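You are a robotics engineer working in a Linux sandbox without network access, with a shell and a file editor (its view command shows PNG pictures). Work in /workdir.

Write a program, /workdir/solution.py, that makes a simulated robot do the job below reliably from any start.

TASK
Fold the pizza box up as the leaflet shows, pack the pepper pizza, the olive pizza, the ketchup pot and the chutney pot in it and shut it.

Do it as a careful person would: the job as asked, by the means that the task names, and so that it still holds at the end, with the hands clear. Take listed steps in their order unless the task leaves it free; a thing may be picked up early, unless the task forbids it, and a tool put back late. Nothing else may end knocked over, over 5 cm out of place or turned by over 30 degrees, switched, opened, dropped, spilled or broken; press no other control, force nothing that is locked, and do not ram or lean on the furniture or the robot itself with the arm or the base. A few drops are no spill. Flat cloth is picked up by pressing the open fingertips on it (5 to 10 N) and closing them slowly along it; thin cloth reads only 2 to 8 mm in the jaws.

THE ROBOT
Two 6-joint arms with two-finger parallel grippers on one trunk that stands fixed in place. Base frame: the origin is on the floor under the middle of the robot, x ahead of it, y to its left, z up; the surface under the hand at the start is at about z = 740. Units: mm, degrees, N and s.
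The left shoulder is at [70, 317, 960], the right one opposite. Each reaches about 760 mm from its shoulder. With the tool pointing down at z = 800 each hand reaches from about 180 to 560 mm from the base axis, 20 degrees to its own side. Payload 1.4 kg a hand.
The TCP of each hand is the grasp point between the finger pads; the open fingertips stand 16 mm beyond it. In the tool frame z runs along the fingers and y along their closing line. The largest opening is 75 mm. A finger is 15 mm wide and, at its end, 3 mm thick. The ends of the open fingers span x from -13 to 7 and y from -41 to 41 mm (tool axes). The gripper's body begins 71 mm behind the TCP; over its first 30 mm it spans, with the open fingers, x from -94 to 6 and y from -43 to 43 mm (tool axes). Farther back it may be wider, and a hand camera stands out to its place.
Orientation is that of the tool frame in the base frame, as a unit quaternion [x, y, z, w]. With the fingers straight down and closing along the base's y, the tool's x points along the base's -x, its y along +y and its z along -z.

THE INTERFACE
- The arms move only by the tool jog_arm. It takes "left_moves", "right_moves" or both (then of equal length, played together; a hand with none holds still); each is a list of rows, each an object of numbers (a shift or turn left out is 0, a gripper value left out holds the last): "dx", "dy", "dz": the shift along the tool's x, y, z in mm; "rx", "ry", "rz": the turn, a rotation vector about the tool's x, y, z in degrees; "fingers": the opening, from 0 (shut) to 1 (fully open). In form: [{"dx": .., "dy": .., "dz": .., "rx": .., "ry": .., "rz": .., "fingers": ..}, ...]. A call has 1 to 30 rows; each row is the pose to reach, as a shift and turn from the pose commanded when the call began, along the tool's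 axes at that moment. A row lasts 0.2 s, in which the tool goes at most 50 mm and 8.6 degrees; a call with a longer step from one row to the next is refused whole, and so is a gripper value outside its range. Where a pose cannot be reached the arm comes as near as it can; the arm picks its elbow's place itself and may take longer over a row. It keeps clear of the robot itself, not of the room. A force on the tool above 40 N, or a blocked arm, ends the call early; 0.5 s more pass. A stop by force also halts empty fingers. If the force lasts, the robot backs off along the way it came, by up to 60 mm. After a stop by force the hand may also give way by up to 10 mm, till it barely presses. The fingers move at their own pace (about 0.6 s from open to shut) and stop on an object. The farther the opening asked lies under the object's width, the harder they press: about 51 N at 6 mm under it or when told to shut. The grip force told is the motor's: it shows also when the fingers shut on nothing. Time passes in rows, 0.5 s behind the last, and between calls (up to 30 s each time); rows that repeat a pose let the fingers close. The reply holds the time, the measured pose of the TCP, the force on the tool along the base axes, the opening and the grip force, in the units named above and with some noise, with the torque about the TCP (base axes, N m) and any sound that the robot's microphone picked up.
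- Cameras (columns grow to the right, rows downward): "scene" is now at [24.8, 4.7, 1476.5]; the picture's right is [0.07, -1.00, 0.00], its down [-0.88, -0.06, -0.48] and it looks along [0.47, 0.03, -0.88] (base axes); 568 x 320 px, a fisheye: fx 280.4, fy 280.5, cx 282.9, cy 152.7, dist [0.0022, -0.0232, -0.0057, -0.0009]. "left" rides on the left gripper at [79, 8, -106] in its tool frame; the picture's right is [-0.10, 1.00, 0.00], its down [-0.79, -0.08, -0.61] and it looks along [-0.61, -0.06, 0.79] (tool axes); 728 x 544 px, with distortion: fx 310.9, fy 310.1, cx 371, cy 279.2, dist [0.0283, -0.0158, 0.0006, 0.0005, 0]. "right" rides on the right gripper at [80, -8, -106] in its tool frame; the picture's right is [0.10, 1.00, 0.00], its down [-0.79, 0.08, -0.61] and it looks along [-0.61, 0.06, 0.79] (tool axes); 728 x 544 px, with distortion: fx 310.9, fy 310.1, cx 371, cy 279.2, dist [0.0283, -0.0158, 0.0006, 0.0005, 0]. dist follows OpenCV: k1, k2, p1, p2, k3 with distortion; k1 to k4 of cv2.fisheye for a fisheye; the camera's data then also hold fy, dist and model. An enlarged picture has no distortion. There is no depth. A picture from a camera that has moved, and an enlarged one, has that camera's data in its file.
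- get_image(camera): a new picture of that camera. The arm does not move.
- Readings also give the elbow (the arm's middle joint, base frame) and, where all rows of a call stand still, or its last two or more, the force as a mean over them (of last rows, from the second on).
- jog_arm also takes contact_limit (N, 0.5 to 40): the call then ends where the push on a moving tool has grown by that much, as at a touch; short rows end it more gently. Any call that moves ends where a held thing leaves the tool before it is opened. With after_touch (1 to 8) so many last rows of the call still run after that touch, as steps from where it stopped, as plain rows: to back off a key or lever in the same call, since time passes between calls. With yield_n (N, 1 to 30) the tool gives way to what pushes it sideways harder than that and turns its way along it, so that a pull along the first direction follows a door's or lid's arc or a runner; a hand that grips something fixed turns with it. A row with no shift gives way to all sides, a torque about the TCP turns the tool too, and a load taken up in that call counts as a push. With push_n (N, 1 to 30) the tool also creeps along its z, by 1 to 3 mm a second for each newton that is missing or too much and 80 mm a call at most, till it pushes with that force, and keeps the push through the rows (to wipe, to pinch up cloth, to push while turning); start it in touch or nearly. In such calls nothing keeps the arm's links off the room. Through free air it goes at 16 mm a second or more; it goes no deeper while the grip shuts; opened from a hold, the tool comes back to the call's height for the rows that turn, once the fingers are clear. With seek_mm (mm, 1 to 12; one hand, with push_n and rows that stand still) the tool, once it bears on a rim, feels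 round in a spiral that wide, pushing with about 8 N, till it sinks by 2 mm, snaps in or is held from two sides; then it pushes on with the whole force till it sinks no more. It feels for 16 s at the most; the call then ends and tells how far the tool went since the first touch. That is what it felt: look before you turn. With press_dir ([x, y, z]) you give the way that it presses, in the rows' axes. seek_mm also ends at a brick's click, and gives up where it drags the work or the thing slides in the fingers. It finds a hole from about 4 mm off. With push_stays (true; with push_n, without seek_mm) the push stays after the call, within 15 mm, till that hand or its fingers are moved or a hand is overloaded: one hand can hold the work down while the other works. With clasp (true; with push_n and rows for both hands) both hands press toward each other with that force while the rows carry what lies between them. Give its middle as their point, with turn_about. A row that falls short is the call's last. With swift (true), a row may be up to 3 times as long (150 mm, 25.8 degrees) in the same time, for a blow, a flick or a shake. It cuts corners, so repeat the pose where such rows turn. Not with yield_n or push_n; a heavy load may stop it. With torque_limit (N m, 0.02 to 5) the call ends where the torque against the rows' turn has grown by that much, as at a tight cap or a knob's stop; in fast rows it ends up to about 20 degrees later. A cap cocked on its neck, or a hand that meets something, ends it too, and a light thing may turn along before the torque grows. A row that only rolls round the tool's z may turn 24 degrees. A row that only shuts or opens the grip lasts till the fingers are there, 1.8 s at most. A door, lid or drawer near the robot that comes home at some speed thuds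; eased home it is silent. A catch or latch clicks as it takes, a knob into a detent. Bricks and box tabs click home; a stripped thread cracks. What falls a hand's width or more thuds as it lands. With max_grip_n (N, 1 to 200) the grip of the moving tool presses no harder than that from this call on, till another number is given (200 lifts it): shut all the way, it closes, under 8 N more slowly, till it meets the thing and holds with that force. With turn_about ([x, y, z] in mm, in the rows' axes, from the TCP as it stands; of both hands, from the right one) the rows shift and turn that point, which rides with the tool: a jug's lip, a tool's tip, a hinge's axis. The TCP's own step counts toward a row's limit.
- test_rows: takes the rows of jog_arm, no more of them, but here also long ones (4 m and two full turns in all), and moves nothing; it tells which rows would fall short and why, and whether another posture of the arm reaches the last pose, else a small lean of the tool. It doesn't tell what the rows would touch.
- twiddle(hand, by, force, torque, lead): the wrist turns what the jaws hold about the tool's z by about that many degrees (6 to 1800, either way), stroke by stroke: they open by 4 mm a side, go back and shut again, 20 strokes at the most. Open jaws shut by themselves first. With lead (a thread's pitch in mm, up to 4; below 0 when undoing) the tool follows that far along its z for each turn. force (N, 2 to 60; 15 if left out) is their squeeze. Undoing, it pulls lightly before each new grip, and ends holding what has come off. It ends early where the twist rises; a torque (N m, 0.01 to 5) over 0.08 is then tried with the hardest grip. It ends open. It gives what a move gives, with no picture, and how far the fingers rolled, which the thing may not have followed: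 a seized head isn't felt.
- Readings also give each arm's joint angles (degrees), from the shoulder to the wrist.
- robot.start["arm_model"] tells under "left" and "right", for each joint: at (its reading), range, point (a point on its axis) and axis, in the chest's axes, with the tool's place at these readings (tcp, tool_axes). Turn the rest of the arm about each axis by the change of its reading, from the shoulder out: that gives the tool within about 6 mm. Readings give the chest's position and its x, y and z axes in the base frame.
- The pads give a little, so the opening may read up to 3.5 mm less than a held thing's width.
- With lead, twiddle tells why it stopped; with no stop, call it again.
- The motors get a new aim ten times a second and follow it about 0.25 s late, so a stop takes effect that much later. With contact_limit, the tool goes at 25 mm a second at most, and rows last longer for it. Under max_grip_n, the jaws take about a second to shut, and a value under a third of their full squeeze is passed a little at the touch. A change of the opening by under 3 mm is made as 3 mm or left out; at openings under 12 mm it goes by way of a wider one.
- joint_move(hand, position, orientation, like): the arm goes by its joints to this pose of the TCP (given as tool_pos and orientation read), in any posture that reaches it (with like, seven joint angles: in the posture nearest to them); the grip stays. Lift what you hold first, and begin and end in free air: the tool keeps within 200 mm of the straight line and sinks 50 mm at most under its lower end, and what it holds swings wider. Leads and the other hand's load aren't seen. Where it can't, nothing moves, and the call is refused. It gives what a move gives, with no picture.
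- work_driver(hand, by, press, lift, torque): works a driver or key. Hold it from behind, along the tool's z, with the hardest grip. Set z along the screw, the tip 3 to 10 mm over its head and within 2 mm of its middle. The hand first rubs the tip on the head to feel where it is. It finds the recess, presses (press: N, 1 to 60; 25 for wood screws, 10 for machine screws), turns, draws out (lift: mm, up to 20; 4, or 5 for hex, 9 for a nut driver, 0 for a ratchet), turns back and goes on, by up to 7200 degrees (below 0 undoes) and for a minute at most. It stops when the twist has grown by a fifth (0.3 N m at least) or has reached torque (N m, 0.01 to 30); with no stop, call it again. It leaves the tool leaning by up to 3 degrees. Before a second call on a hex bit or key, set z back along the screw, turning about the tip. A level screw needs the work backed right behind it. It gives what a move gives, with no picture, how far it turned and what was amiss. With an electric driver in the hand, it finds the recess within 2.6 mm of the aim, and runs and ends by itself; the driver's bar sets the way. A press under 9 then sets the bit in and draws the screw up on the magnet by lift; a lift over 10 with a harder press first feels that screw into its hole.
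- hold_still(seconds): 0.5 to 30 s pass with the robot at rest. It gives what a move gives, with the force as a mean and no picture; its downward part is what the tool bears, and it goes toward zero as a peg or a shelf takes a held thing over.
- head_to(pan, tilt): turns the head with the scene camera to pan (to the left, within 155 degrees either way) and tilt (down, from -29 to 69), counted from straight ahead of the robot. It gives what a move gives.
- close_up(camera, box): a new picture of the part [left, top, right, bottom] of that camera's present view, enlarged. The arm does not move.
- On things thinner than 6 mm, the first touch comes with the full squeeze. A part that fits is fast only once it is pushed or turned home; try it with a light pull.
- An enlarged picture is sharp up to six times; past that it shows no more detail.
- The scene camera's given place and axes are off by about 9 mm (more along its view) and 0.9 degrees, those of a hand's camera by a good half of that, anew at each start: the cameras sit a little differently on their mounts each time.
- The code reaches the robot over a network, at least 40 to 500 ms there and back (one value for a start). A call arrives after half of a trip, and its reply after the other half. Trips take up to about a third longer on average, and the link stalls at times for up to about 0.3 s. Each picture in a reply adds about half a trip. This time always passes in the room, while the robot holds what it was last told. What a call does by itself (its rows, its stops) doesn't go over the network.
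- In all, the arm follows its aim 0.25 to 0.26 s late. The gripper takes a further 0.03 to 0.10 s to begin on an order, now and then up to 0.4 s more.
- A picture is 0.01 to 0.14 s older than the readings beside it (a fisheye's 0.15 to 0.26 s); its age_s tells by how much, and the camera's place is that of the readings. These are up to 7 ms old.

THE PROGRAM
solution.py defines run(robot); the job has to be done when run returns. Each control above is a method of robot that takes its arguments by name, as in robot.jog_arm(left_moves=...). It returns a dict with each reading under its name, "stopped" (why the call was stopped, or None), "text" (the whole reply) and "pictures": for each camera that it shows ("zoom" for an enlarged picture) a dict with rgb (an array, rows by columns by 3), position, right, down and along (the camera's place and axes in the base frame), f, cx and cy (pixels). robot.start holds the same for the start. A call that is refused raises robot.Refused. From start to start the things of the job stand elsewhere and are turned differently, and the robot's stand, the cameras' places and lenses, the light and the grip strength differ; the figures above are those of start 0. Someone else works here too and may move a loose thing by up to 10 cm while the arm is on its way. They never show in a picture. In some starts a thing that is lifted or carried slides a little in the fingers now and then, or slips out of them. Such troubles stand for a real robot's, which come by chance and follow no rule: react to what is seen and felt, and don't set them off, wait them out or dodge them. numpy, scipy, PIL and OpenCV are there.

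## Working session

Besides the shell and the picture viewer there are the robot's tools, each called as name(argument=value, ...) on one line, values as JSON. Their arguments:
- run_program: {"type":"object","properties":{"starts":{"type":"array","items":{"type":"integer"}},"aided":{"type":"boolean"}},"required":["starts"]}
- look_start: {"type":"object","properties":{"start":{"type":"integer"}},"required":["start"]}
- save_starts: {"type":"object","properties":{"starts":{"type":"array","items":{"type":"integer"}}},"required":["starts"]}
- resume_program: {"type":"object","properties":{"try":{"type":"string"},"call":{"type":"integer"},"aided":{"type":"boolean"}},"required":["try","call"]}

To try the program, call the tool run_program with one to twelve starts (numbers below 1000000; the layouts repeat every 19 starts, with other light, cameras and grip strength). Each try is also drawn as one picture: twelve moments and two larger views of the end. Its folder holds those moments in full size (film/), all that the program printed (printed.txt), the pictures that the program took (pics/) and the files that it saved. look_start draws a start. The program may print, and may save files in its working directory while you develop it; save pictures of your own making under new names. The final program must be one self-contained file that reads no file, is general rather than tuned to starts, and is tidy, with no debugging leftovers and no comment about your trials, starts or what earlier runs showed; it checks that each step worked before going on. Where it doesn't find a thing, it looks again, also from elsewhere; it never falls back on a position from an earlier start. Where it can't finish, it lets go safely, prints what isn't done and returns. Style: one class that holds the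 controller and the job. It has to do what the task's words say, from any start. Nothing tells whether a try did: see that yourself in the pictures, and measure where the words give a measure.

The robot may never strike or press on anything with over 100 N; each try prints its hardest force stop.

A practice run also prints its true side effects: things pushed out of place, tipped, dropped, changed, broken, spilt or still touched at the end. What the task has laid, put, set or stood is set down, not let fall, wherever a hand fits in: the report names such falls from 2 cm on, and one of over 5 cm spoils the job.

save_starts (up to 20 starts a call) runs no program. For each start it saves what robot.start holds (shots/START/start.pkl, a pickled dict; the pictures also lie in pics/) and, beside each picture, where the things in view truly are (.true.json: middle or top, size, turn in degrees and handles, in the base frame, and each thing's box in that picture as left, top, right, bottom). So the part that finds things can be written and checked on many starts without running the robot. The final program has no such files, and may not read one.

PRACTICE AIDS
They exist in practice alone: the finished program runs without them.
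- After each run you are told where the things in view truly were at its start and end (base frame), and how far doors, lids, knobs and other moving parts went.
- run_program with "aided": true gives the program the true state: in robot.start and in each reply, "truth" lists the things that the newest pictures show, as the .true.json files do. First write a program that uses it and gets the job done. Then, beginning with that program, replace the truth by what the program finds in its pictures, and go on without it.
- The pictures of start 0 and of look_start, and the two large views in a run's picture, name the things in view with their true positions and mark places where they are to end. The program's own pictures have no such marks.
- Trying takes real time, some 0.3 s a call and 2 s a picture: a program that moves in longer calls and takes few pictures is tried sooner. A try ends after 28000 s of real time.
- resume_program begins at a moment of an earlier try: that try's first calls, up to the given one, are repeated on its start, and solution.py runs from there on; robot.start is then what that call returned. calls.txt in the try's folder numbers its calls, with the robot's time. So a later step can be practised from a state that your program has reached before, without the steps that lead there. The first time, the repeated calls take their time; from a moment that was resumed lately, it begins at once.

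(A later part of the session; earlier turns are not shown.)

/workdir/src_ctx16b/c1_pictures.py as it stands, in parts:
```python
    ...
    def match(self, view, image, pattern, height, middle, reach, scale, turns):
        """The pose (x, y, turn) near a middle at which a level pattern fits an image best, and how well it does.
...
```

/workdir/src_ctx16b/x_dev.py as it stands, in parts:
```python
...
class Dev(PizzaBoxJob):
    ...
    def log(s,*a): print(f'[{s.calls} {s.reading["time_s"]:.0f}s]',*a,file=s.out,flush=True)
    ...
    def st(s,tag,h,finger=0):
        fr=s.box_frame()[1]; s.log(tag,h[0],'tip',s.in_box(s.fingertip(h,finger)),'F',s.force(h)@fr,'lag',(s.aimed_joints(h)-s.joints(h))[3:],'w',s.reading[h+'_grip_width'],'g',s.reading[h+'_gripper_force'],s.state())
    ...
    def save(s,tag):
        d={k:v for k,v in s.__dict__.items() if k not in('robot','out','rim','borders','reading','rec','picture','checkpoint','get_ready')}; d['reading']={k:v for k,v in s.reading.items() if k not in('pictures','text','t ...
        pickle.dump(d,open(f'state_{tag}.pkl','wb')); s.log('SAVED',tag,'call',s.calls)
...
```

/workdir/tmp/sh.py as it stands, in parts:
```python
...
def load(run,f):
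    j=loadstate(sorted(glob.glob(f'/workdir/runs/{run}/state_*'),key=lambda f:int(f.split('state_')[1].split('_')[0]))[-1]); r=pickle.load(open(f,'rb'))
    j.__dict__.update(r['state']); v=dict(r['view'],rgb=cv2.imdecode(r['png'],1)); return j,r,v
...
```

```bash
cd /workdir; tmp/g 086_start78 1392 1560 . 200 | head -120; ls runs/086_start78 | head -80 | tr '\n' ' '
```

```text
1392 thing 187 scene pepper pizza 0.75 [0.4 -0.5]
1392 thing 187 scene olive pizza 0.85 [-0.3 -1.2]
1392 thing 187 scene ketchup pot 0.73 [0.3 -0.6]
1392 thing 186 scene chutney pot 0.22 [53.5 279.8]
1392 thing 187 scene chutney pot 0.89 [-1.2 -1.4]
1392 LOOKED put the tray back RFE=90 RS=89 FW=90 WT=81 IW=98 RBE=85 LFE=90 LS=89 RW=96 F=57 LBE=84 LW=98 box[400 -109 172] SEEN FW90 WT84 IW96 F62 RS90 RFE90 RBE84 RW97 LS90 LFE90 LBE82 LW98
1392 plan raise the back wall 0.14 r{'x': 0, 'lean': -12, 'flip': 1, 'back': 44} l{'spot': [0.0, -93.2, 20.0], 'lean': -12, 'flip': -1} box [407.9 -114.4 171.5]
1395 fit 188 left 11.0 [1.9 0.2 0.2 -4.6] {} {} 73
1403 wall held l [0.6 -94.1 13.4] F [-3.3 3.8 -0.1] w 8.5 g 57.2 box[400 -109 172]
1406 fit 189 right 11.0 [-3.7 -3.1 0.7 -1.1] {} {} 69
1413 table r [0.2 343.4 2.7] F [3 3.3 11.7] w 0.0 g 18.8 box[400 -109 172]
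1414 corner r [-0.3 332.6 3.4] F [3.5 10.1 8.3] w 0.0 g 18.3 F=61 box[402 -115 172]
1415 arc 3 r [-0.2 329.5 13.9] F [-3.9 10.2 -3.9] w 0.0 g 19.1 L=2 box[402 -111 172]
1416 arc 12 r [-0.1 324.4 49.4] F [-0.8 7.9 -2.4] w 0.0 g 18.8 L=7 box[402 -111 172]
1417 arc 40 r [-0.7 281.7 132.9] F [-3.6 7.9 -0.2] w 0.0 g 18.8 L=29 F=58 box[402 -111 172]
1418 arc 68 r [-2 203.3 182.8] F [-3.6 5.8 0 ] w 0.0 g 18.8 L=62 box[402 -111 172]
1420 down r [-2.9 289.8 120.9] F [5 -5.1 1.1] w 0.0 g 18.5 L=38 box[402 -111 172]
1421 off r [-3.1 334.1 49.2] F [4.3 -5.4 1.8] w 0.0 g 19.3 L=28 box[402 -111 172]
1422 under r [-0.7 311.3 14.6] F [1.2 -0.1 2.5] w 0.0 g 18.3 box[402 -111 172]
1424 40 r [-3.2 276.5 88.3] F [-4.5 5.1 -2.8] w 0.0 g 18.7 L=37 box[402 -111 172]
1425 60 r [-0.8 222.8 125.9] F [-3.1 4 -3 ] w 0.0 g 18.7 L=52 box[402 -111 172]
1426 75 r [-0.4 179.4 106.9] F [-4.2 4.8 -1.3] w 0.0 g 18.7 BW=9 L=63 box[402 -111 172]
1427 low r [-0.3 168.3 27.1] F [1.1 1.6 2.6] w 0.0 g 18.9 BW=6 L=56 box[402 -111 172]
1429 crease r [-1.8 150.6 1.8] F [-0.6 9.1 5.7] w 0.0 g 18.8 box[402 -111 172]
1431 pushed r [0.5 144.1 3.3] F [0.5 8.5 -0.5] w 0.0 g 18.5 BW=8 L=59 box[404 -113 171]
1432 wall 16 r [0.7 140.1 18.5] F [-1.4 9.1 -6.1] w 0.0 g 18.6 BW=26 L=40 box[403 -113 171]
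1433 wall 35 r [1.4 132.1 33.5] F [0.3 5.8 -4.4] w 0.0 g 19.5 BW=47 L=32 LBE=86 box[402 -116 171]
1434 wall 54 r [2.3 121.9 44.5] F [-5.5 6.5 -5.2] w 0.0 g 18.7 RBE=88 BW=71 LBE=88 box[400 -121 170]
1435 wall 90 r [0.3 104.9 44.2] F [-0.1 11.4 0.3] w 0.0 g 18.7 RBE=90 BW=90 L=24 LBE=90 box[401 -121 171]
1438 off r [-1.6 199.2 39.1] F [-1.4 2.1 -0.1] w 0.0 g 19.0 RBE=86 BW=44 L=31 LBE=86 box[403 -117 172]
1442 fit 190 scene 11.0 [-0.7 0.1 0.4 -0 ] {'BW': -1, 'L': 1} {} 82
1442 LOOKED raise the back wall RFE=90 RS=89 FW=90 WT=81 IW=98 RBE=86 BW=44 LFE=90 LS=89 RW=96 L=31 F=56 LBE=86 LW=98 box[403 -117 172] SEEN FW90 WT84 IW96 BW43 L32 F58 RS90 RFE90 RBE84 RW96 LS90 LFE9
1442 place shut the lid 3.12 3.12 [410.5 -122.4 171.3] box [410.5 -122.4 171.4]
1442 plan shut the lid 3.12 l{'x': 0, 'lean': -30, 'flip': 1, 'back': -46} r{'spot': [0.0, 107.0, 0.0], 'lean': 0, 'flip': 1} box [410.5 -122.4 171.4]
1446 MISS 191 left 11.0 [10.4 -2.2 2.2 -2.4] {'BW': -2, 'L': 1} {} 60
1446 fit 191 left 35 [7.3 -2.6 1.5 -0.4] {'BW': -1, 'L': 1} {} 63
1451 behind l [-1.5 204.2 200.7] F [-2 2.4 3.1] w 74.5 g 0.1 box[403 -117 172]
1452 120 l [-5.4 34.1 185.7] F [-6.5 6.2 0.1] w 74.5 g 0.6 BW=67 L=54 box[403 -117 172]
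1453 145 l [-13.1 -10.9 174.2] F [-2.7 5.9 8.3] w 75.0 g 2.5 L=58 box[412 -84 170]
1454 160 l [-21.4 0.5 138.5] F [5.7 1 12.1] w 75.0 g 2.8 BW=71 F=60 LBE=104 box[416 -86 170]
1456 MISS 192 left 11.0 [-12.4 -23.5 2 0.6] {'L': -16, 'F': 0} {'L': (57, 41)} 19
1456 MISS 192 left 35 [-8.3 -0 1.1 -1.8] {'L': -21, 'F': 0} {'L': (57, 36)} 39
1456 TROUBLE Trouble('the box is not as it was')
1461 MISS 193 scene 11.0 [-7.9 -32.1 0 -0.1] {'BW': 4, 'L': -11, 'F': -7} {'L': (32, 21)} 51
1461 fit 193 scene 30 [-1.2 0.1 0.4 -0 ] {'BW': -16, 'L': 1, 'F': 1} {} 82
1461 fit 193 scene 11.0 [-1.2 0.2 0.4 -0 ] {'BW': -16, 'L': 1, 'F': 1} {} 82
1461 LOOKED shut the lid RFE=90 RS=89 FW=90 WT=81 IW=98 RBE=86 BW=75 LFE=90 LS=90 RW=96 L=32 F=58 LBE=88 LW=97 box[416 -86 170] SEEN FW90 WT84 IW96 BW42 L34 F59 RS90 RFE90 RBE84 RW96 LS90 LFE90 LBE82 
1461 place shut the lid inf 4.88 [381.4 -46.4 202.3] box [423.5 -91.5 169.3]
1461 slide shut the lid 0.0 8 r{'spot': [101.6, 0.0, 30.9], 'side': 'right'} box [423.5 -91.5 169.3]
1465 fit 194 right 11.0 [-0.2 1.1 0.2 -1.5] {} {} 53
1465 fit 194 right 35 [-0.1 1.5 0.2 -1.4] {} {} 53
1470 slid r [101.8 0.4 29.3] F [5.1 2.4 0.6] w 2.3 g 24.5 BW=43 LBE=86 box[376 -46 -158]
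1475 fit 195 scene 11.0 [-0.1 -1.5 0.6 -0.1] {} {} 82
1475 plan shut the lid 1.35 l{'x': 0, 'lean': 10, 'flip': -1, 'back': -36} r{'spot': [0.0, 107.0, 0.0], 'lean': 0, 'flip': 1} box [385.4 -52.5 201.5]
1478 fit 196 left 11.0 [2.3 0.9 1 0.7] {'BW': 1, 'L': -1} {} 74
1481 behind l [0.7 199.6 195.3] F [-2.1 15.3 1.2] w 74.5 g 0.1 box[376 -46 -158]
1482 120 l [-1.6 33.4 188.2] F [-1.4 6.9 -0.6] w 74.5 g 0.1 BW=74 L=46 box[376 -46 -158]
1483 145 l [-0.6 -31.6 141.4] F [-0.5 5.6 -1.5] w 74.5 g 0.1 L=55 box[376 -46 -158]
1484 160 l [-0.2 -38.1 108.8] F [-0.3 -5.2 0.2] w 74.5 g 0.0 L=67 box[376 -46 -158]
1486 fit 197 left 11.0 [1.5 3.1 0.2 -1 ] {'L': 2, 'F': 1} {} 70
1494 hold r [0.3 107.5 -2.1] F [-3.8 2.1 20.9] w 0.0 g 32.4 RBE=90 BW=90 LBE=90 box[376 -46 -158]
1496 half l [-2.2 -1.3 93.4] F [2.3 -7.9 2 ] w 74.8 g 0.6 BW=86 L=75 F=90 box[378 -49 -158]
1497 in l [-1.6 12.9 93 ] F [-0.1 3 0.3] w 75.0 g 2.0 F=119 box[378 -49 -158]
1499 down l [-3.6 23.7 84.9] F [0.1 2.4 1 ] w 74.8 g 1.7 F=128 box[378 -49 -158]
1500 eased l [-4.7 5.2 78.8] F [-0.8 -0.1 0.2] w 75.0 g 2.8 BW=90 L=72 box[375 -42 -158]
1502 STOPPED  4 (left hand): the arm was blocked (hand on something o [([-2.7, 0.5, 13.0], ([-8.5, -11.2, 98.8]))]
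1502 TROUBLE Trouble('the arm was stopped:  4 (left hand): the arm was blocked (hand on something outside)')
1510 KEY jog_arm left hand out of reach row 30 (row 30: joint 4 at its end; short by 15.0 mm and 8.0 degrees)
1513 MISS 198 scene 11.0 [0 -4.7 -0.1 -0.1] {'BW': -4, 'L': -10, 'F': 1} {'L': (48, 38)} 81
1513 LOOKED shut the lid RFE=90 RS=89 FW=90 WT=81 IW=98 RBE=88 BW=60 LFE=90 LS=90 RW=96 L=48 F=76 LBE=88 LW=97 box[375 -24 -156] SEEN FW90 WT84 IW96 BW56 L38 F77 RS90 RFE90 RBE84 RW95 LS90 LFE90 LBE83
1513 place shut the lid inf 4.19 [386 -57.8 214.3] box [384.9 -33.6 202.8]
1513 slide shut the lid 0.07 8 l{'spot': [-101.6, -55.0, 30.9], 'side': 'left'} box [384.9 -33.6 202.8]
1516 fit 199 left 11.0 [-1.9 0.7 -0.1 -2.8] {} {} 65
1524 slid l [-101.9 -54.1 28.1] F [1.1 -5.3 -1.7] w 2.5 g 24.6 BW=49 L=44 box[378 -52 -145]
1528 fit 200 scene 11.0 [0.2 -2.2 0.3 -0 ] {} {} 83
1528 plan shut the lid 1.62 l{'x': 0, 'lean': 0, 'flip': 1, 'back': -36} r{'spot': [0.0, 107.0, 0.0], 'lean': -20, 'flip': 1} box [387.6 -59.2 214.2]
1531 fit 201 left 11.0 [3.9 0.2 0.5 -1.6] {'BW': 5, 'L': -5} {} 73
1533 behind l [-0.3 139.2 206.9] F [-3.2 13.5 0.3] w 75.0 g 0.1 box[378 -52 -145]
1534 120 l [-1.5 34.1 185.8] F [-2.1 8.5 -0.8] w 75.0 g 0.0 L=55 box[378 -52 -145]
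1535 145 l [-1 -16.8 157.5] F [-0.2 6.4 2.8] w 75.0 g 0.5 L=58 box[353 -17 -142]
1536 160 l [-1.9 -3.9 124.9] F [-1.7 -1 8.8] w 75.2 g 0.1 BW=72 box[353 -17 -142]
1538 MISS 202 left 11.0 [11.2 -16.6 -0.5 -0.5] {'L': -9, 'F': 2} {} 27
1538 MISS 202 left 35 [0.6 -7.1 -0.9 -2 ] {'L': 5, 'F': 12} {'F': (75, 87)} 78
1552 hold r [4.8 109.8 -0.7] F [0 -0.1 22.3] w 0.0 g 43.7 box[352 -17 -142]
1554 half l [-5.6 36.2 114.6] F [-1.8 -1.5 16.2] w 75.0 g 0.5 RBE=93 BW=75 RW=93 F=85 LBE=93 LW=95 box[352 -17 -142]
1555 in l [-5.5 39.7 114.7] F [-3.3 -4.2 18.7] w 75.0 g 0.1 box[354 -19 -142]
1557 STOPPED  6 (left hand): the force on the tool passed its limit a [([-8.9, 8.5, 13.7], ([-4.7, 9.4, 101.7]))]
1557 TROUBLE Trouble('the arm was stopped:  6 (left hand): the force on the tool passed its limit at 44 N (the readings are from after the stop)')
calls.txt film film.png log.txt pics printed.txt rec_0037_001.pkl rec_0039_002.pkl rec_0039_003.pkl rec_0040_004.pkl rec_0042_005.pkl rec_0050_006.pkl rec_0052_007.pkl rec_0052_008.pkl rec_0054_009.pkl rec_0069_010.pkl rec_0075_011.pkl rec_0082_012.pkl rec_0097_013.pkl rec_0102_014.pkl rec_0104_015.pkl rec_0104_016.pkl rec_0107_017.pkl rec_0117_018.pkl rec_0132_019.pkl rec_0137_020.pkl rec_0148_021.pkl rec_0150_022.pkl rec_0150_023.pkl rec_0153_024.pkl rec_0164_025.pkl rec_0176_026.pkl rec_0180_027.pkl rec_0182_028.pkl rec_0182_029.pkl rec_0185_030.pkl rec_0197_031.pkl rec_0213_032.pkl rec_0215_033.pkl rec_0215_034.pkl rec_0218_035.pkl rec_0227_036.pkl rec_0246_037.pkl rec_0248_038.pkl rec_0248_039.pkl rec_0251_040.pkl rec_0264_041.pkl rec_0266_042.pkl rec_0266_043.pkl rec_0269_044.pkl rec_0278_045.pkl rec_0297_046.pkl rec_0299_047.pkl rec_0299_048.pkl rec_0302_049.pkl rec_0314_050.pkl rec_0316_051.pkl rec_0316_052.pkl rec_0319_053.pkl rec_0327_054.pkl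 rec_0341_055.pkl rec_0343_056.pkl rec_0343_057.pkl rec_0346_058.pkl rec_0357_059.pkl rec_0359_060.pkl rec_0359_061.pkl rec_0362_062.pkl rec_0372_063.pkl rec_0391_064.pkl rec_0433_065.pkl rec_0435_066.pkl rec_0435_067.pkl rec_0438_068.pkl rec_0448_069.pkl rec_0450_070.pkl rec_0450_071.pkl rec_0453_072.pkl rec_0461_073.pkl rec_0480_074.pkl 
```

```bash
cd /workdir; cat > tmp/shutstat.py <<'E'
import re,sys,glob
import numpy as np
for f in sorted(sum([glob.glob(f'runs/{r}_start*/log.txt') for r in sys.argv[1:]],[])):
    L=open(f).read().splitlines(); cur=None; st={}
    out=[]
    for l in L:
        for k,v in re.findall(r'\b([A-Z]{1,3})=(-?\d+)',l): st[k]=int(v)
        m=re.search(r"plan shut the lid ([\d.]+) (\w)\{'x': (-?\d+), 'lean': (-?\d+), 'flip': (-?\d), 'back': (-?\d+)",l)
        if m:
            cur=dict(txt=f"{f[5:-8]:12s} {l.split()[0][1:]:5s}{m[2]} x{m[3]:3s} ln{m[4]:3s} bk{m[6]:3s} W{st.get('LW')}/{st.get('RW')} F{st.get('F')} E{st.get('LBE')}/{st.get('RBE')} {st.get('BW')}+{st.get('L')}",box=None); out.append(cur); continue
        if cur is None: continue
        m=re.match(r'\[\d+ \d+s\] (behind|120|145|160|half|in|down|home) [lr] tip.*F \[([^\]]*)\].*box\[([^\]]*)\]',l)
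        if m:
            b=np.array(m[3].split(),float)
            if cur['box'] is None: cur['box']=b
            d=np.linalg.norm((b-cur['box'])[:2])
            if m[1] in('145','160','in','home'): cur['txt']+=f" |{m[1]} {st.get('BW')}+{st.get('L')} s{d:.0f}"+(f" F{st.get('F')}" if m[1]=='in' else '')
        if 'TROUBLE' in l: cur['txt']+=' TROUBLE'; cur=None
        elif 'LOOKED' in l: cur=None
    for c in out: print(c['txt'])
E
ls runs | cut -c1-3 | sort -u | tail -12 | tr '\n' ' '; echo; python tmp/shutstat.py 080 081 082 083 084 085 086
```

```text
075 076 077 078 079 080 081 082 083 084 085 086 
080_start20  1600 l x0   ln-20 bk-36 W98/97 F55 E86/86 45+33 |145 73+55 s0 |160 73+69 s0 |in 88+75 s0 F115 |home 88+94 s4
080_start31  1519 l x0   ln-20 bk-18 W98/98 F55 E87/86 47+36 |145 70+58 s0 |160 70+68 s0 |in 86+78 s6 F107 |home 88+94 s2
082_start40  1075 l x25  ln30  bk-36 W97/97 F56 E86/86 45+33 |145 38+58 s1 |160 38+66 s1 |in 87+75 s0 F118 |home 87+94 s1
082_start41  941  l x0   ln-10 bk-18 W98/98 F58 E86/86 48+36 |145 70+56 s0 |160 70+67 s0 |in 86+76 s5 F114 |home 88+93 s1
082_start42  866  l x0   ln-10 bk-36 W99/95 F59 E87/87 46+36 |145 70+58 s0 |160 70+69 s0 |in 86+76 s4 F117 |home 88+94 s2
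082_start44  997  l x0   ln-30 bk-36 W98/97 F56 E86/86 47+34 |145 73+55 s0 |160 73+67 s0 |in 88+73 s1 F119 |home 88+93 s1
082_start45  1156 l x25  ln-30 bk-36 W97/98 F59 E86/86 44+33 |145 41+57 s0 |160 41+68 s0 |in 86+78 s6 F114 |home 88+94 s3
082_start48  963  l x0   ln10  bk-36 W98/96 F60 E86/86 48+44 |145 42+58 s41 |160 71+58 s41 TROUBLE
082_start50  1026 l x0   ln-20 bk-18 W98/98 F61 E87/86 47+37 |145 47+58 s0 |160 47+69 s0 |in 86+77 s3 F116 |home 88+94 s2
082_start52  904  l x0   ln-10 bk-36 W96/96 F60 E87/86 47+34 |145 73+55 s0 |160 73+66 s0 |in 86+78 s4 F117 |home 88+93 s3
082_start53  931  l x0   ln-20 bk-18 W98/97 F57 E87/86 46+36 |145 71+58 s0 |160 71+68 s0 |in 86+76 s4 F113 |home 88+93 s2
082_start55  1074 l x0   ln-10 bk-18 W98/97 F59 E87/86 45+34 |145 72+56 s0 |160 72+68 s0 |in 86+75 s0 F118 |home 87+92 s3
085_start48  1078 l x0   ln-20 bk-36 W97/97 F60 E86/86 46+36 |145 71+57 s0 |160 71+68 s0 |in 86+78 s4 F113 |home 88+94 s2
085_start53  1134 l x0   ln-20 bk-18 W99/98 F60 E87/86 47+37 |145 70+57 s0 |160 70+69 s0 |in 86+77 s5 F115 |home 88+94 s3
085_start55  1004 l x0   ln-30 bk-46 W97/97 F58 E87/86 46+33 |145 68+58 s32 |160 68+58 s32 TROUBLE
085_start55  1020 l x25  ln-30 bk-36 W95/94 F58 E87/86 43+33 |145 43+56 s0 |160 43+67 s0 |in 86+76 s6 F117 |home 88+94 s4
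085_start58  1028 l x0   ln-30 bk-36 W98/96 F62 E86/86 45+34 |145 45+55 s0 |160 45+67 s0 |in 86+76 s3 F118 |home 88+94 s3
085_start65  1315 l x0   ln-20 bk0   W96/97 F56 E87/86 44+25 |145 78+51 s0 |160 78+68 s0 |in 88+75 s2 F114 |home 88+94 s4
085_start66  1199 l x0   ln-10 bk-18 W97/98 F57 E87/86 47+35 |145 71+54 s0 |160 71+68 s0 |in 86+76 s2 F116 |home 88+93 s2
085_start70  1092 l x0   ln-10 bk-36 W97/96 F58 E87/86 47+40 |145 68+58 s17 |160 68+66 s10 TROUBLE
085_start70  1108 l x0   ln-20 bk-36 W97/96 F53 E87/86 68+39 |145 67+61 s0 |160 67+72 s0 |in 86+76 s8 F116 |home 88+94 s6
085_start73  973  l x0   ln-20 bk-36 W96/95 F62 E87/87 47+35 |145 70+56 s0 |160 70+68 s0 |in 86+79 s4 F114 |home 88+94 s4
085_start75  1254 l x0   ln-20 bk-36 W97/96 F60 E86/87 47+32 |145 73+54 s0 |160 73+68 s0 |in 86+77 s2 F115 |home 88+94 s1
086_start76  997  l x0   ln-10 bk-36 W101/96 F52 E86/86 45+34 |145 72+56 s0 |160 72+68 s0 |in 86+76 s4 F116 |home 88+94 s3
086_start78  1442 l x0   ln-30 bk-46 W98/96 F56 E86/86 44+31 |145 67+58 s34 |160 71+58 s34 TROUBLE
086_start78  1475 l x0   ln10  bk-36 W97/96 F58 E86/86 43+32 |145 74+55 s0 |160 74+67 s0 |in 86+75 s4 F119 TROUBLE
086_start78  1528 l x0   ln0   bk-36 W97/96 F76 E88/88 49+44 |145 49+58 s43 |160 72+58 s43 |in 75+58 s41 F85 TROUBLE
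086_start78  1587 l x0   ln10  bk-36 W94/92 F75 E88/88 49+44 |145 65+58 s4 |160 65+67 s4 |in 87+74 s4 F119 TROUBLE
086_start78  1649 l x0   ln-10 bk-36 W96/92 F77 E88/88 48+43 |145 48+58 s30 |160 48+58 s30 |in 78+59 s30 F103 TROUBLE
086_start78  1699 l x0   ln20  bk-18 W92/90 F78 E88/88 58+48 |145 49+58 s8 |160 49+66 s9 |in 86+70 s5 F129 TROUBLE
086_start78  1765 l x25  ln-30 bk-36 W91/91 F78 E88/86 46+44 |145 46+72 s57 |160 38+94 s58 TROUBLE
086_start81  1364 l x0   ln-30 bk0   W98/97 F59 E87/86 45+29 |145 78+54 s0 |160 78+70 s0 |in 86+78 s5 F112 |home 88+94 s1
086_start83  1188 l x0   ln-20 bk-36 W97/97 F62 E87/86 46+33 |145 72+55 s0 |160 72+67 s0 |in 86+77 s4 F115 |home 88+94 s3
086_start85  1576 l x0   ln-10 bk-18 W97/97 F56 E87/86 46+34 |145 71+56 s0 |160 71+66 s0 |in 86+74 s0 F119 |home 87+92 s1
086_start90  1032 l x0   ln-30 bk-36 W98/97 F56 E86/86 46+35 |145 70+58 s0 |160 70+68 s0 |in 86+80 s4 F111 |home 88+94 s1
```

```bash
cd /workdir; cat tmp/sk.py; ls runs/086_start78/pics | awk -F_ '$1>=1380 && $1<=1515' | grep png | tr '\n' ' '; ls runs/086_start78/pics | grep png | tail -130 | head -70 | tr '\n' ' '; tmp/g 086_start78 1296 1392 'thing 18[0-9]|set' | tail -12; tmp/g 086_start76 997 1100 . | head -20
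```

```text
"""strokes table: sk.py RUN [kind]"""
import sys,glob,re,numpy as np
kind=sys.argv[2] if len(sys.argv)>2 else 'side'
for d in sorted(glob.glob(f'/workdir/runs/{sys.argv[1]}_start*')):
    A={}; box=None; out=[]; cur=None; key=None
    for l in open(d+'/log.txt'):
        for k,v in re.findall(r' ([A-Z]+)=(-?\d+)',l): A[k]=int(v)
        m=re.search(r'box\[\s*(\S+)\s+(\S+)\s+(\S+)\s*\]',l)
        if m: box=np.array([float(x) for x in m.groups()])
        m=re.search(r'plan fold the ([a-z ]+) \S+ (\w)\{.lean.: (-?\d+)',l)
        if m:
            key=''.join(w[0] for w in m[1].split()).upper() if kind in m[1] else None
            if key: out.append(f'\n  {key} {m[2]}{m[3]}:')
            last=A.get(key,0)
        elif '] plan' in l: key=None
        if not key: continue
        m=re.search(r'squeeze\d+ a(-?\d+)',l)
        if m: cur=dict(a=int(m[1]),t=last,b=box,top=0,po='')
        if cur:
            if ' to ' in l or ' over ' in l or 'dwell' in l: cur['top']=max(cur['top'],A.get(key,0))
            if ' over ' in l and not cur['po']: cur['po']=f"P{cur['pre']}"
            cur['pre']=A.get(key,0)
            if '] rest' in l or 'TROUBLE' in l:
                last=A.get(key,0); s=np.linalg.norm((box-cur['b'])[:2])
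                out.append(f" {cur['t']}"+(f"~{cur['a']}" if abs(cur['a']-cur['t'])>6 else '')+f">{cur['po']}/{cur['top']}"+(f"s{s:.0f}" if s>9 else '')+('!' if 'TROUBLE' in l else '')); cur=None
                out.append('') 
        if 'LOOKED' in l: out.append(f' ={A.get(key,0)}'); key=None
    print(d.split('_')[-1],''.join(out).replace('\n ',' |'))
1380_zoom.png 1384_right.png 1394_zoom.png 1395_zoom.png 1396_zoom.png 1397_zoom.png 1398_zoom.png 1399_zoom.png 1401_left.png 1418_zoom.png 1419_zoom.png 1420_zoom.png 1423_left.png 1443_zoom.png 1444_zoom.png 1445_zoom.png 1449_left.png 1459_zoom.png 1460_zoom.png 1461_zoom.png 1464_left.png 1475_right.png 1492_zoom.png 1499_zoom.png 1512_zoom.png 1760_zoom.png 1772_zoom.png 1776_left.png 1787_zoom.png 1788_left.png 178_zoom.png 179_zoom.png 1802_zoom.png 1805_zoom.png 1808_zoom.png 181_zoom.png 1821_zoom.png 1824_left.png 1838_zoom.png 1839_zoom.png 1843_left.png 184_right.png 1855_zoom.png 1856_left.png 1871_zoom.png 1872_zoom.png 196_left.png 209_left.png 214_zoom.png 215_zoom.png 216_zoom.png 220_right.png 232_left.png 242_zoom.png 250_zoom.png 251_zoom.png 252_zoom.png 255_right.png 265_left.png 278_zoom.png 286_zoom.png 287_zoom.png 288_zoom.png 291_right.png 305_zoom.png 306_zoom.png 307_zoom.png 310_right.png 320_left.png 332_zoom.png 340_zoom.png 341_zoom.png 342_zoom.png 346_right.png 358_zoom.png 359_zoom.png 360_zoom.png 363_right.png 372_left.png 379_zoom.png 387_zoom.png 388_zoom.png 389_zoom.png 392_right.png 404_zoom.png 405_zoom.png 406_zoom.png 409_right.png 419_left.png 439_left.png 483_zoom.png 484_zoom.png 485_zoom.png 488_right.png 499_zoom.png 1377 thing 183 scene pepper pizza 0.52 [15.5 69.7]
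1377 thing 184 scene pepper pizza 0.76 [-0.8 -0.1]
1377 thing 183 scene olive pizza 0.61 [-0.9 -1 ]
1377 thing 184 scene olive pizza 0.85 [-1 -1.6]
1377 thing 184 scene ketchup pot 0.74 [-0.9 -0.8]
1377 thing 183 scene chutney pot 0.89 [-1.2 -0.8]
1377 thing 184 scene chutney pot 0.9 [-1.3 -0.6]
1392 thing 187 scene pepper pizza 0.75 [0.4 -0.5]
1392 thing 187 scene olive pizza 0.85 [-0.3 -1.2]
1392 thing 187 scene ketchup pot 0.73 [0.3 -0.6]
1392 thing 186 scene chutney pot 0.22 [53.5 279.8]
1392 thing 187 scene chutney pot 0.89 [-1.2 -1.4]
997 fit 128 scene 11.0 [-0.3 0.2 0.2 -0.1] {'BW': 0, 'L': -1} {} 80
997 LOOKED raise the back wall RBE=86 BW=45 RS=90 RW=96 L=34 LBE=86 LS=89 RFE=90 FW=90 LW=101 IW=97 WT=82 F=52 LFE=90 box[373 -51 -170] SEEN FW90 WT84 IW96 BW45 L33 F55 R
997 plan shut the lid 1.47 l{'x': 0, 'lean': -10, 'flip': 1, 'back': -36} r{'spot': [0.0, 107.0, 0.0], 'lean': -10, 'flip': 1} box [369.4 -44.2 190.8]
1000 fit 129 left 11.0 [3.3 -6.2 0.5 -0.4] {'BW': 0, 'L': 0} {} 61
1000 fit 129 left 35 [6.9 -6.6 0.1 -0.5] {'BW': 0, 'L': 0} {} 64
1007 UNSETTLED left [0.3 -2.7 -5 ] q [49.8 52.1 39.4 52.9 82.6 66.9] lack [0.1 0 -0.7 -0.3 0.1 -0.2] trim [-0.1 0.1 0.1 0.5 -0.4 -0.1] F [-4.6 3.6 -3.5]
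1008 behind l [1.8 184.4 195.5] F [-7 11.9 1.3] w 74.5 g 0.3 box[373 -51 -170]
1009 120 l [1.6 31.7 184.3] F [-4.9 6.3 -0.6] w 74.8 g 0.4 BW=72 L=48 box[373 -51 -170]
1010 145 l [2.7 -33.8 137.9] F [-3.8 4.3 -0.9] w 74.8 g 0.4 L=56 box[373 -51 -170]
1011 160 l [0.4 -43.5 107.3] F [4.2 -6.2 1.4] w 74.8 g 0.7 L=68 box[373 -51 -170]
1013 fit 130 left 11.0 [-2.1 0.5 -0.1 0.4] {'L': 4, 'F': 3} {} 69
1026 hold r [4.3 109.1 -2.3] F [-1.2 -0.2 21.9] w 0.0 g 4.1 RBE=90 BW=90 LBE=90 box[373 -51 -170]
1028 half l [0.8 -7.1 92 ] F [6 -8.5 1.1] w 74.8 g 0.6 BW=86 L=76 F=78 box[374 -54 -170]
1029 in l [-0 10.5 92.5] F [-3 -0.2 -0.3] w 75.0 g 2.0 F=116 box[375 -54 -170]
1031 down l [-1.9 6.1 74.3] F [-4.5 1.4 -1.3] w 75.0 g 2.0 L=85 F=114 box[375 -55 -170]
1032 eased l [-2 -11.1 70.9] F [-2 4.1 -0.8] w 74.5 g 0.1 F=91 box[375 -52 -170]
1034 rolled l [-0.2 -13.5 70.4] F [3.9 -5.5 0.1] w 74.8 g 0.2 box[373 -48 -170]
1035 home l [2.4 -23.1 51.9] F [-0.2 -1.2 4.8] w 74.8 g 0.0 BW=88 L=94 F=86 box[373 -48 -170]
1036 let go l [2.2 -21.8 120 ] F [-1 1.4 -3.6] w 74.5 g 0.0 box[373 -48 -170]
1040 MISS 131 scene 11.0 [-0.2 -1.6 -0.3 -0 ] {'BW': 1, 'L': 0, 'F': -16} {'F': (86, 70)} 88
```

```bash
cd /workdir; ls runs/086_start78/pics | grep png | sort -n | tail -75 | tr '\n' ' '; echo; grep -n -E "snap|\] (half|in|down|eased|160|hold) " runs/086_start78/log.txt | tail -52 | cut -c1-40 | head -22| tr '\n' ';'; sed -n '1440,1445p' runs/086_start78/calls.txt | cut -c1-100
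```

```text
1396_zoom.png 1397_zoom.png 1398_zoom.png 1399_zoom.png 1401_left.png 1418_zoom.png 1419_zoom.png 1420_zoom.png 1423_left.png 1443_zoom.png 1444_zoom.png 1445_zoom.png 1449_left.png 1459_zoom.png 1460_zoom.png 1461_zoom.png 1464_left.png 1475_right.png 1492_zoom.png 1499_zoom.png 1512_zoom.png 1516_left.png 1525_zoom.png 1526_left.png 1531_zoom.png 1535_right.png 1545_zoom.png 1548_left.png 1555_zoom.png 1556_left.png 1565_zoom.png 1568_zoom.png 1572_zoom.png 1584_zoom.png 1587_left.png 1599_zoom.png 1602_left.png 1608_zoom.png 1609_left.png 1624_zoom.png 1627_zoom.png 1638_zoom.png 1641_left.png 1659_zoom.png 1663_left.png 1675_zoom.png 1676_left.png 1687_zoom.png 1690_zoom.png 1693_zoom.png 1707_zoom.png 1710_left.png 1721_zoom.png 1726_left.png 1738_zoom.png 1739_left.png 1754_zoom.png 1757_zoom.png 1760_zoom.png 1772_zoom.png 1776_left.png 1787_zoom.png 1788_left.png 1802_zoom.png 1805_zoom.png 1808_zoom.png 1821_zoom.png 1824_left.png 1838_zoom.png 1839_zoom.png 1843_left.png 1855_zoom.png 1856_left.png 1871_zoom.png 1872_zoom.png 
765:[1430 2838s] snap;785:[1454 2916s] 160 l tip [-21.4   0.5 ;787:[1455 2916s] snap;810:[1484 3002s] 160 l tip [ -0.2 -38.1 ;812:[1485 3002s] snap;814:[1494 3016s] hold r tip [  0.3 107.5;815:[1495 3016s] snap;816:[1496 3020s] half l tip [-2.2 -1.3 9;818:[1497 3022s] in l tip [-1.6 12.9 93.;820:[1498 3022s] snap;821:[1499 3025s] down l tip [-3.6 23.7 8;823:[1500 3028s] eased l tip [-4.7  5.2 ;825:[1501 3028s] snap;877:[1536 3122s] 160 l tip [ -1.9  -3.9 ;879:[1537 3122s] snap;896:[1552 3144s] hold r tip [  4.8 109.8;897:[1553 3144s] snap;899:[1554 3148s] half l tip [ -5.6  36.2;902:[1555 3151s] in l tip [ -5.5  39.7 1;904:[1556 3151s] snap;968:[1602 3254s] 160 l tip [ -0.3 -36.4 ;970:[1603 3254s] snap;1440 2875.6 s jog_arm
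1441 2878.8 s jog_arm
1442 2879.1 s close_up
1443 2888.3 s joint_move
1444 2895.3 s jog_arm
1445 2897.2 s jog_arm
```

```bash
cd /workdir; python - <<'E'
from PIL import Image
P='runs/086_start78/pics/'
n=['1461_zoom','1525_zoom','1555_zoom','1556_left','1568_zoom','1572_zoom']
ims=[Image.open(P+x+'.png').convert('RGB') for x in n]
ims=[i.resize((int(i.width*480/i.height),480)) for i in ims]
W=max(sum(i.width for i in ims[:3]),sum(i.width for i in ims[3:]))
o=Image.new('RGB',(W,960)); x=0
for k,i in enumerate(ims):
    if k==3: x=0
    o.paste(i,(x,480*(k//3))); x+=i.width
o.save('tmp/t.png')
E
```

```text
(no output)
```

View /workdir/tmp/t.png

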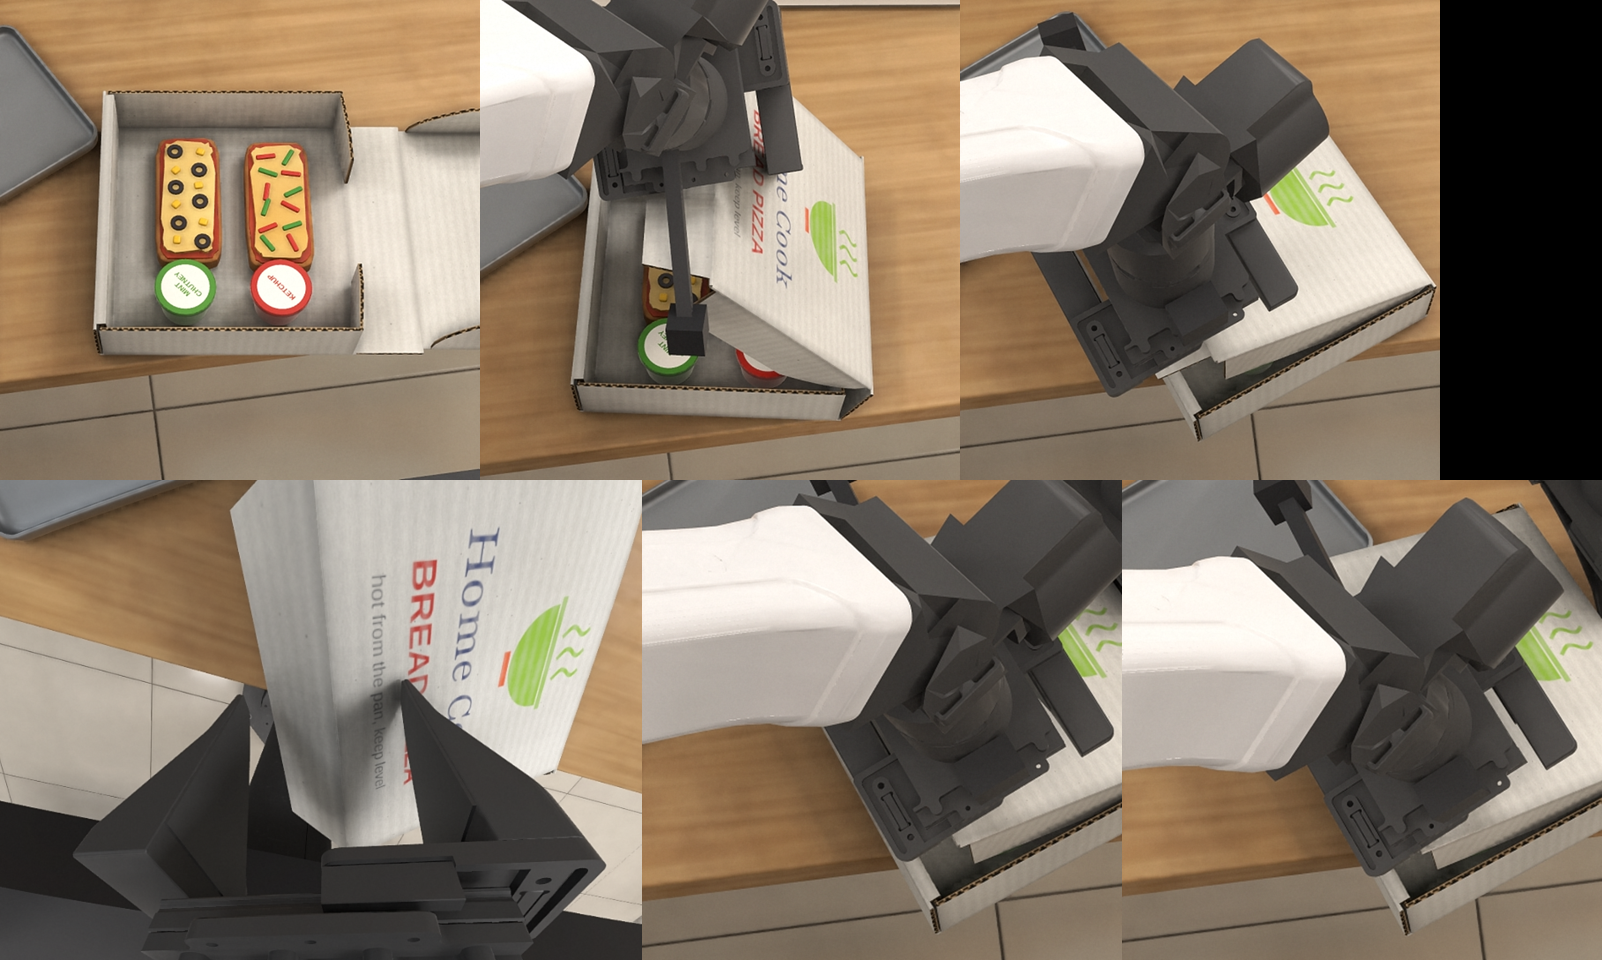

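```bash
cd /workdir; cat > tmp/pv.py <<'E'
import sys
from PIL import Image
P='/workdir/runs/'+sys.argv[1]+'/pics/'; H=int(sys.argv[2]); per=int(sys.argv[3])
import glob
ims=[Image.open(glob.glob(P+x+'_*.png')[0]).convert('RGB') for x in sys.argv[4:]]
ims=[i.resize((int(i.width*H/i.height),H)) for i in ims]
rows=[ims[k:k+per] for k in range(0,len(ims),per)]
o=Image.new('RGB',(max(sum(i.width for i in r) for r in rows),H*len(rows)))
for k,r in enumerate(rows):
    x=0
    for i in r: o.paste(i,(x,H*k)); x+=i.width
o.save('/workdir/tmp/t.png')
E
python tmp/pv.py 086_start78 480 3 1531 1545 1584 1599 1638 1707; grep -A1 -E '^\[(149[5-9]|150[0-2]) ' runs/086_start78/log.txt | cut -c1-150 | grep -v snap
```

```text
[1496 3020s] half l tip [-2.2 -1.3 93.4] F [ 2.3 -7.9  2. ] lag [-3.  -1.  -0.8] w 74.8 g 0.6 BW=86 L=75 F=90 box[ 378.  -49. -158.]
[1496 3020s]    outer l tip [ -2.9 -75.5  84.7] F [ 2.3 -7.9  2. ] lag [-3.  -1.  -0.8] w 74.8 g 0.6  box[ 378.  -49. -158.]
[1497 3022s] in l tip [-1.6 12.9 93. ] F [-0.1  3.   0.3] lag [-6.5 -1.9 -1.5] w 75.0 g 2.0 F=119 box[ 378.  -49. -158.]
[1497 3022s]    outer l tip [ -2.8 -60.7  78.2] F [-0.1  3.   0.3] lag [-6.5 -1.9 -1.5] w 75.0 g 2.0  box[ 378.  -49. -158.]
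[1499 3025s] down l tip [-3.6 23.7 84.9] F [0.1 2.4 1. ] lag [-3.2 -1.7 -0.8] w 74.8 g 1.7 F=128 box[ 378.  -49. -158.]
[1499 3025s]    outer l tip [ -6.3 -46.1  58.1] F [0.1 2.4 1. ] lag [-3.2 -1.7 -0.8] w 74.8 g 1.7  box[ 378.  -49. -158.]
[1500 3028s] eased l tip [-4.7  5.2 78.8] F [-0.8 -0.1  0.2] lag [5.5 0.8 0.7] w 75.0 g 2.8 BW=90 L=72 box[ 375.  -42. -158.]
[1500 3028s]    outer l tip [ -6.2 -66.9  58.3] F [-0.8 -0.1  0.2] lag [5.5 0.8 0.7] w 75.0 g 2.8  box[ 375.  -42. -158.]
[1502 3031s] STOPPED stopped in row 4 (left hand): the arm was blocked (hand on something o [([-2.7, 0.5, 13.0], array([ -8.5, -11.2,  98.8]))]
[1502 3031s] KEY jog_arm stops so far 1
[1502 3031s] KEY jog_arm stopped in row 4 (left hand) the arm was blocked (hand on something outside); the commanded pose is now the measured one
[1502 3031s] TROUBLE Trouble('the arm was stopped: stopped in row 4 (left hand): the arm was blocked (hand on something outside); the commanded pose i
[1503 3032s] KEY jog_arm stops so far 1
```

View /workdir/tmp/t.png

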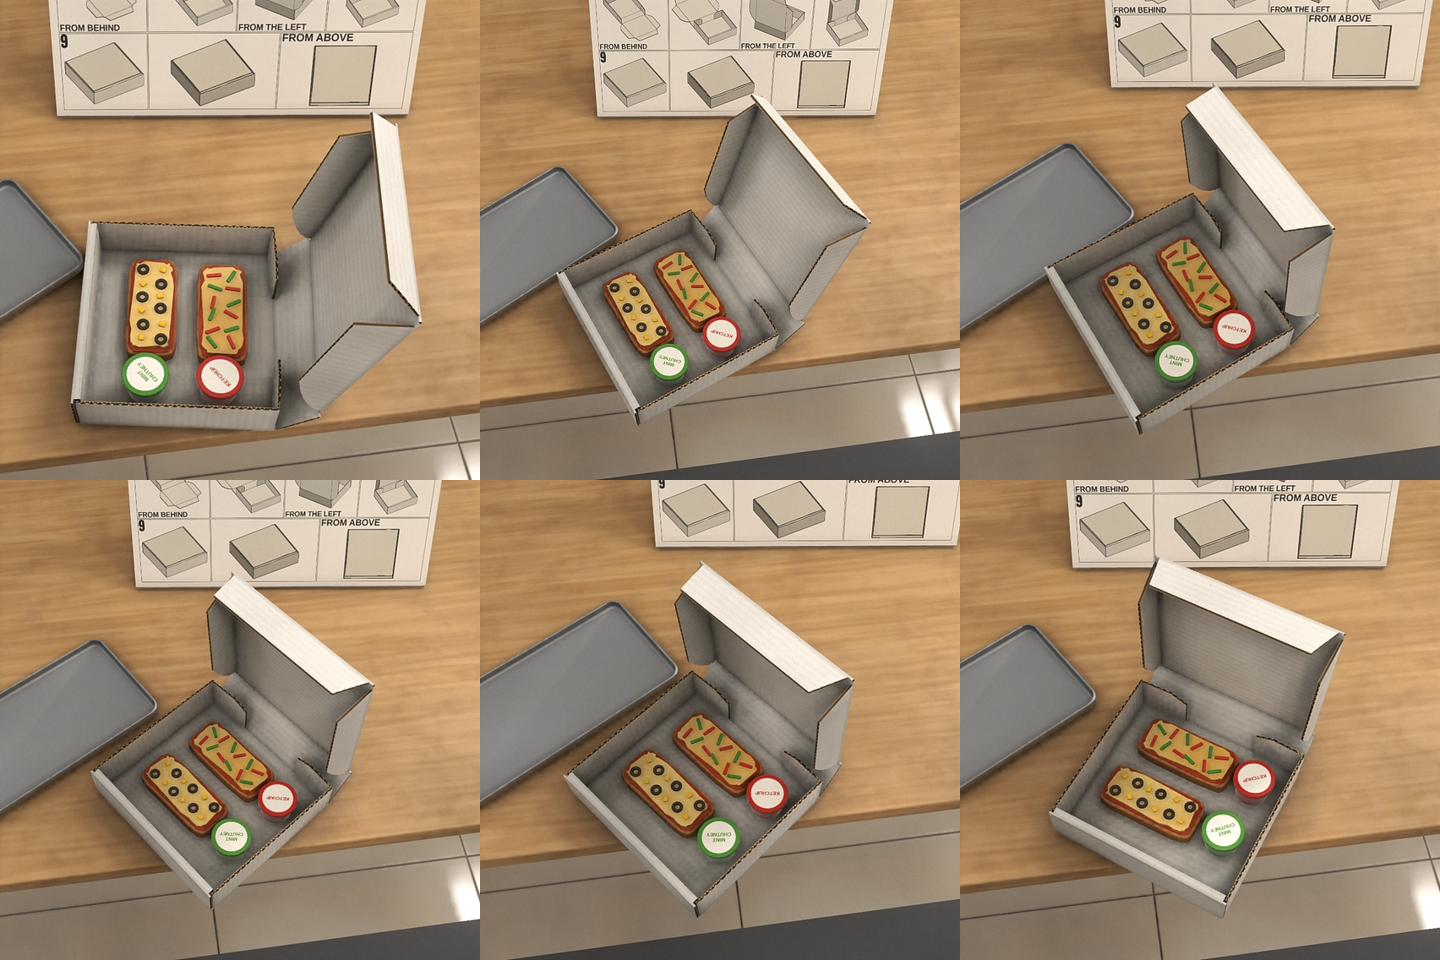

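```bash
cd /workdir; cat > tmp/rel.py <<'E'
import sys,glob,pickle,numpy as np
np.set_printoptions(precision=0,suppress=True,linewidth=200)
def rel(p,f):
    a=np.radians(f[2]); R=np.array([[np.cos(a),-np.sin(a)],[np.sin(a),np.cos(a)]]); return np.r_[(p[:2]-f[:2])@R,(p[2]-f[2]+90)%180-90]
for pat in sys.argv[1:]:
  for f in sorted(glob.glob('runs/'+pat)):
    r=pickle.load(open(f,'rb'))
    if r['view']['camera']!='scene': continue
    print(f[5:],{n[:3]:rel(p,r['tbox']).round().tolist() for n,p in r['tthings'].items() if n!='serving tray'})
E
python tmp/rel.py '086_start78/rec_13[89]*' '086_start78/rec_14*' '086_start78/rec_15*' '086_start78/rec_16*' | cut -c1-200
```

```text
086_start78/rec_1390_185.pkl {'pep': [-20.0, 42.0, 1.0], 'oli': [-24.0, -31.0, 1.0], 'ket': [61.0, 39.0, 43.0], 'chu': [61.0, -33.0, 45.0]}
086_start78/rec_1392_186.pkl {'pep': [-20.0, 42.0, 1.0], 'oli': [-24.0, -31.0, 1.0], 'ket': [61.0, 39.0, 43.0], 'chu': [61.0, -33.0, 45.0]}
086_start78/rec_1392_187.pkl {'pep': [-20.0, 42.0, 1.0], 'oli': [-24.0, -31.0, 1.0], 'ket': [61.0, 39.0, 43.0], 'chu': [61.0, -33.0, 45.0]}
086_start78/rec_1442_190.pkl {'pep': [-20.0, 42.0, 1.0], 'oli': [-24.0, -31.0, 1.0], 'ket': [61.0, 39.0, 43.0], 'chu': [61.0, -33.0, 45.0]}
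086_start78/rec_1461_193.pkl {'pep': [-20.0, 43.0, 1.0], 'oli': [-23.0, -29.0, 1.0], 'ket': [62.0, 40.0, 43.0], 'chu': [62.0, -32.0, 45.0]}
086_start78/rec_1475_195.pkl {'pep': [-20.0, 43.0, 1.0], 'oli': [-24.0, -30.0, 1.0], 'ket': [62.0, 41.0, 44.0], 'chu': [62.0, -31.0, 45.0]}
086_start78/rec_1513_198.pkl {'pep': [-19.0, 47.0, 0.0], 'oli': [-23.0, -27.0, 1.0], 'ket': [63.0, 45.0, 43.0], 'chu': [63.0, -27.0, 46.0]}
086_start78/rec_1528_200.pkl {'pep': [-19.0, 46.0, 1.0], 'oli': [-23.0, -26.0, 1.0], 'ket': [64.0, 44.0, 43.0], 'chu': [62.0, -28.0, 45.0]}
086_start78/rec_1567_203.pkl {'pep': [-18.0, 51.0, 0.0], 'oli': [-23.0, -23.0, 1.0], 'ket': [65.0, 48.0, 43.0], 'chu': [64.0, -26.0, 45.0]}
086_start78/rec_1587_205.pkl {'pep': [-19.0, 50.0, 0.0], 'oli': [-24.0, -23.0, 1.0], 'ket': [64.0, 47.0, 43.0], 'chu': [63.0, -26.0, 45.0]}
086_start78/rec_1635_208.pkl {'pep': [-18.0, 52.0, 0.0], 'oli': [-24.0, -21.0, 0.0], 'ket': [65.0, 50.0, 42.0], 'chu': [63.0, -22.0, 45.0]}
086_start78/rec_1649_210.pkl {'pep': [-19.0, 52.0, 1.0], 'oli': [-24.0, -20.0, 1.0], 'ket': [65.0, 51.0, 43.0], 'chu': [63.0, -19.0, 46.0]}
086_start78/rec_1699_213.pkl {'pep': [-18.0, 58.0, -1.0], 'oli': [-25.0, -17.0, 0.0], 'ket': [66.0, 56.0, 42.0], 'chu': [63.0, -16.0, 45.0]}
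```

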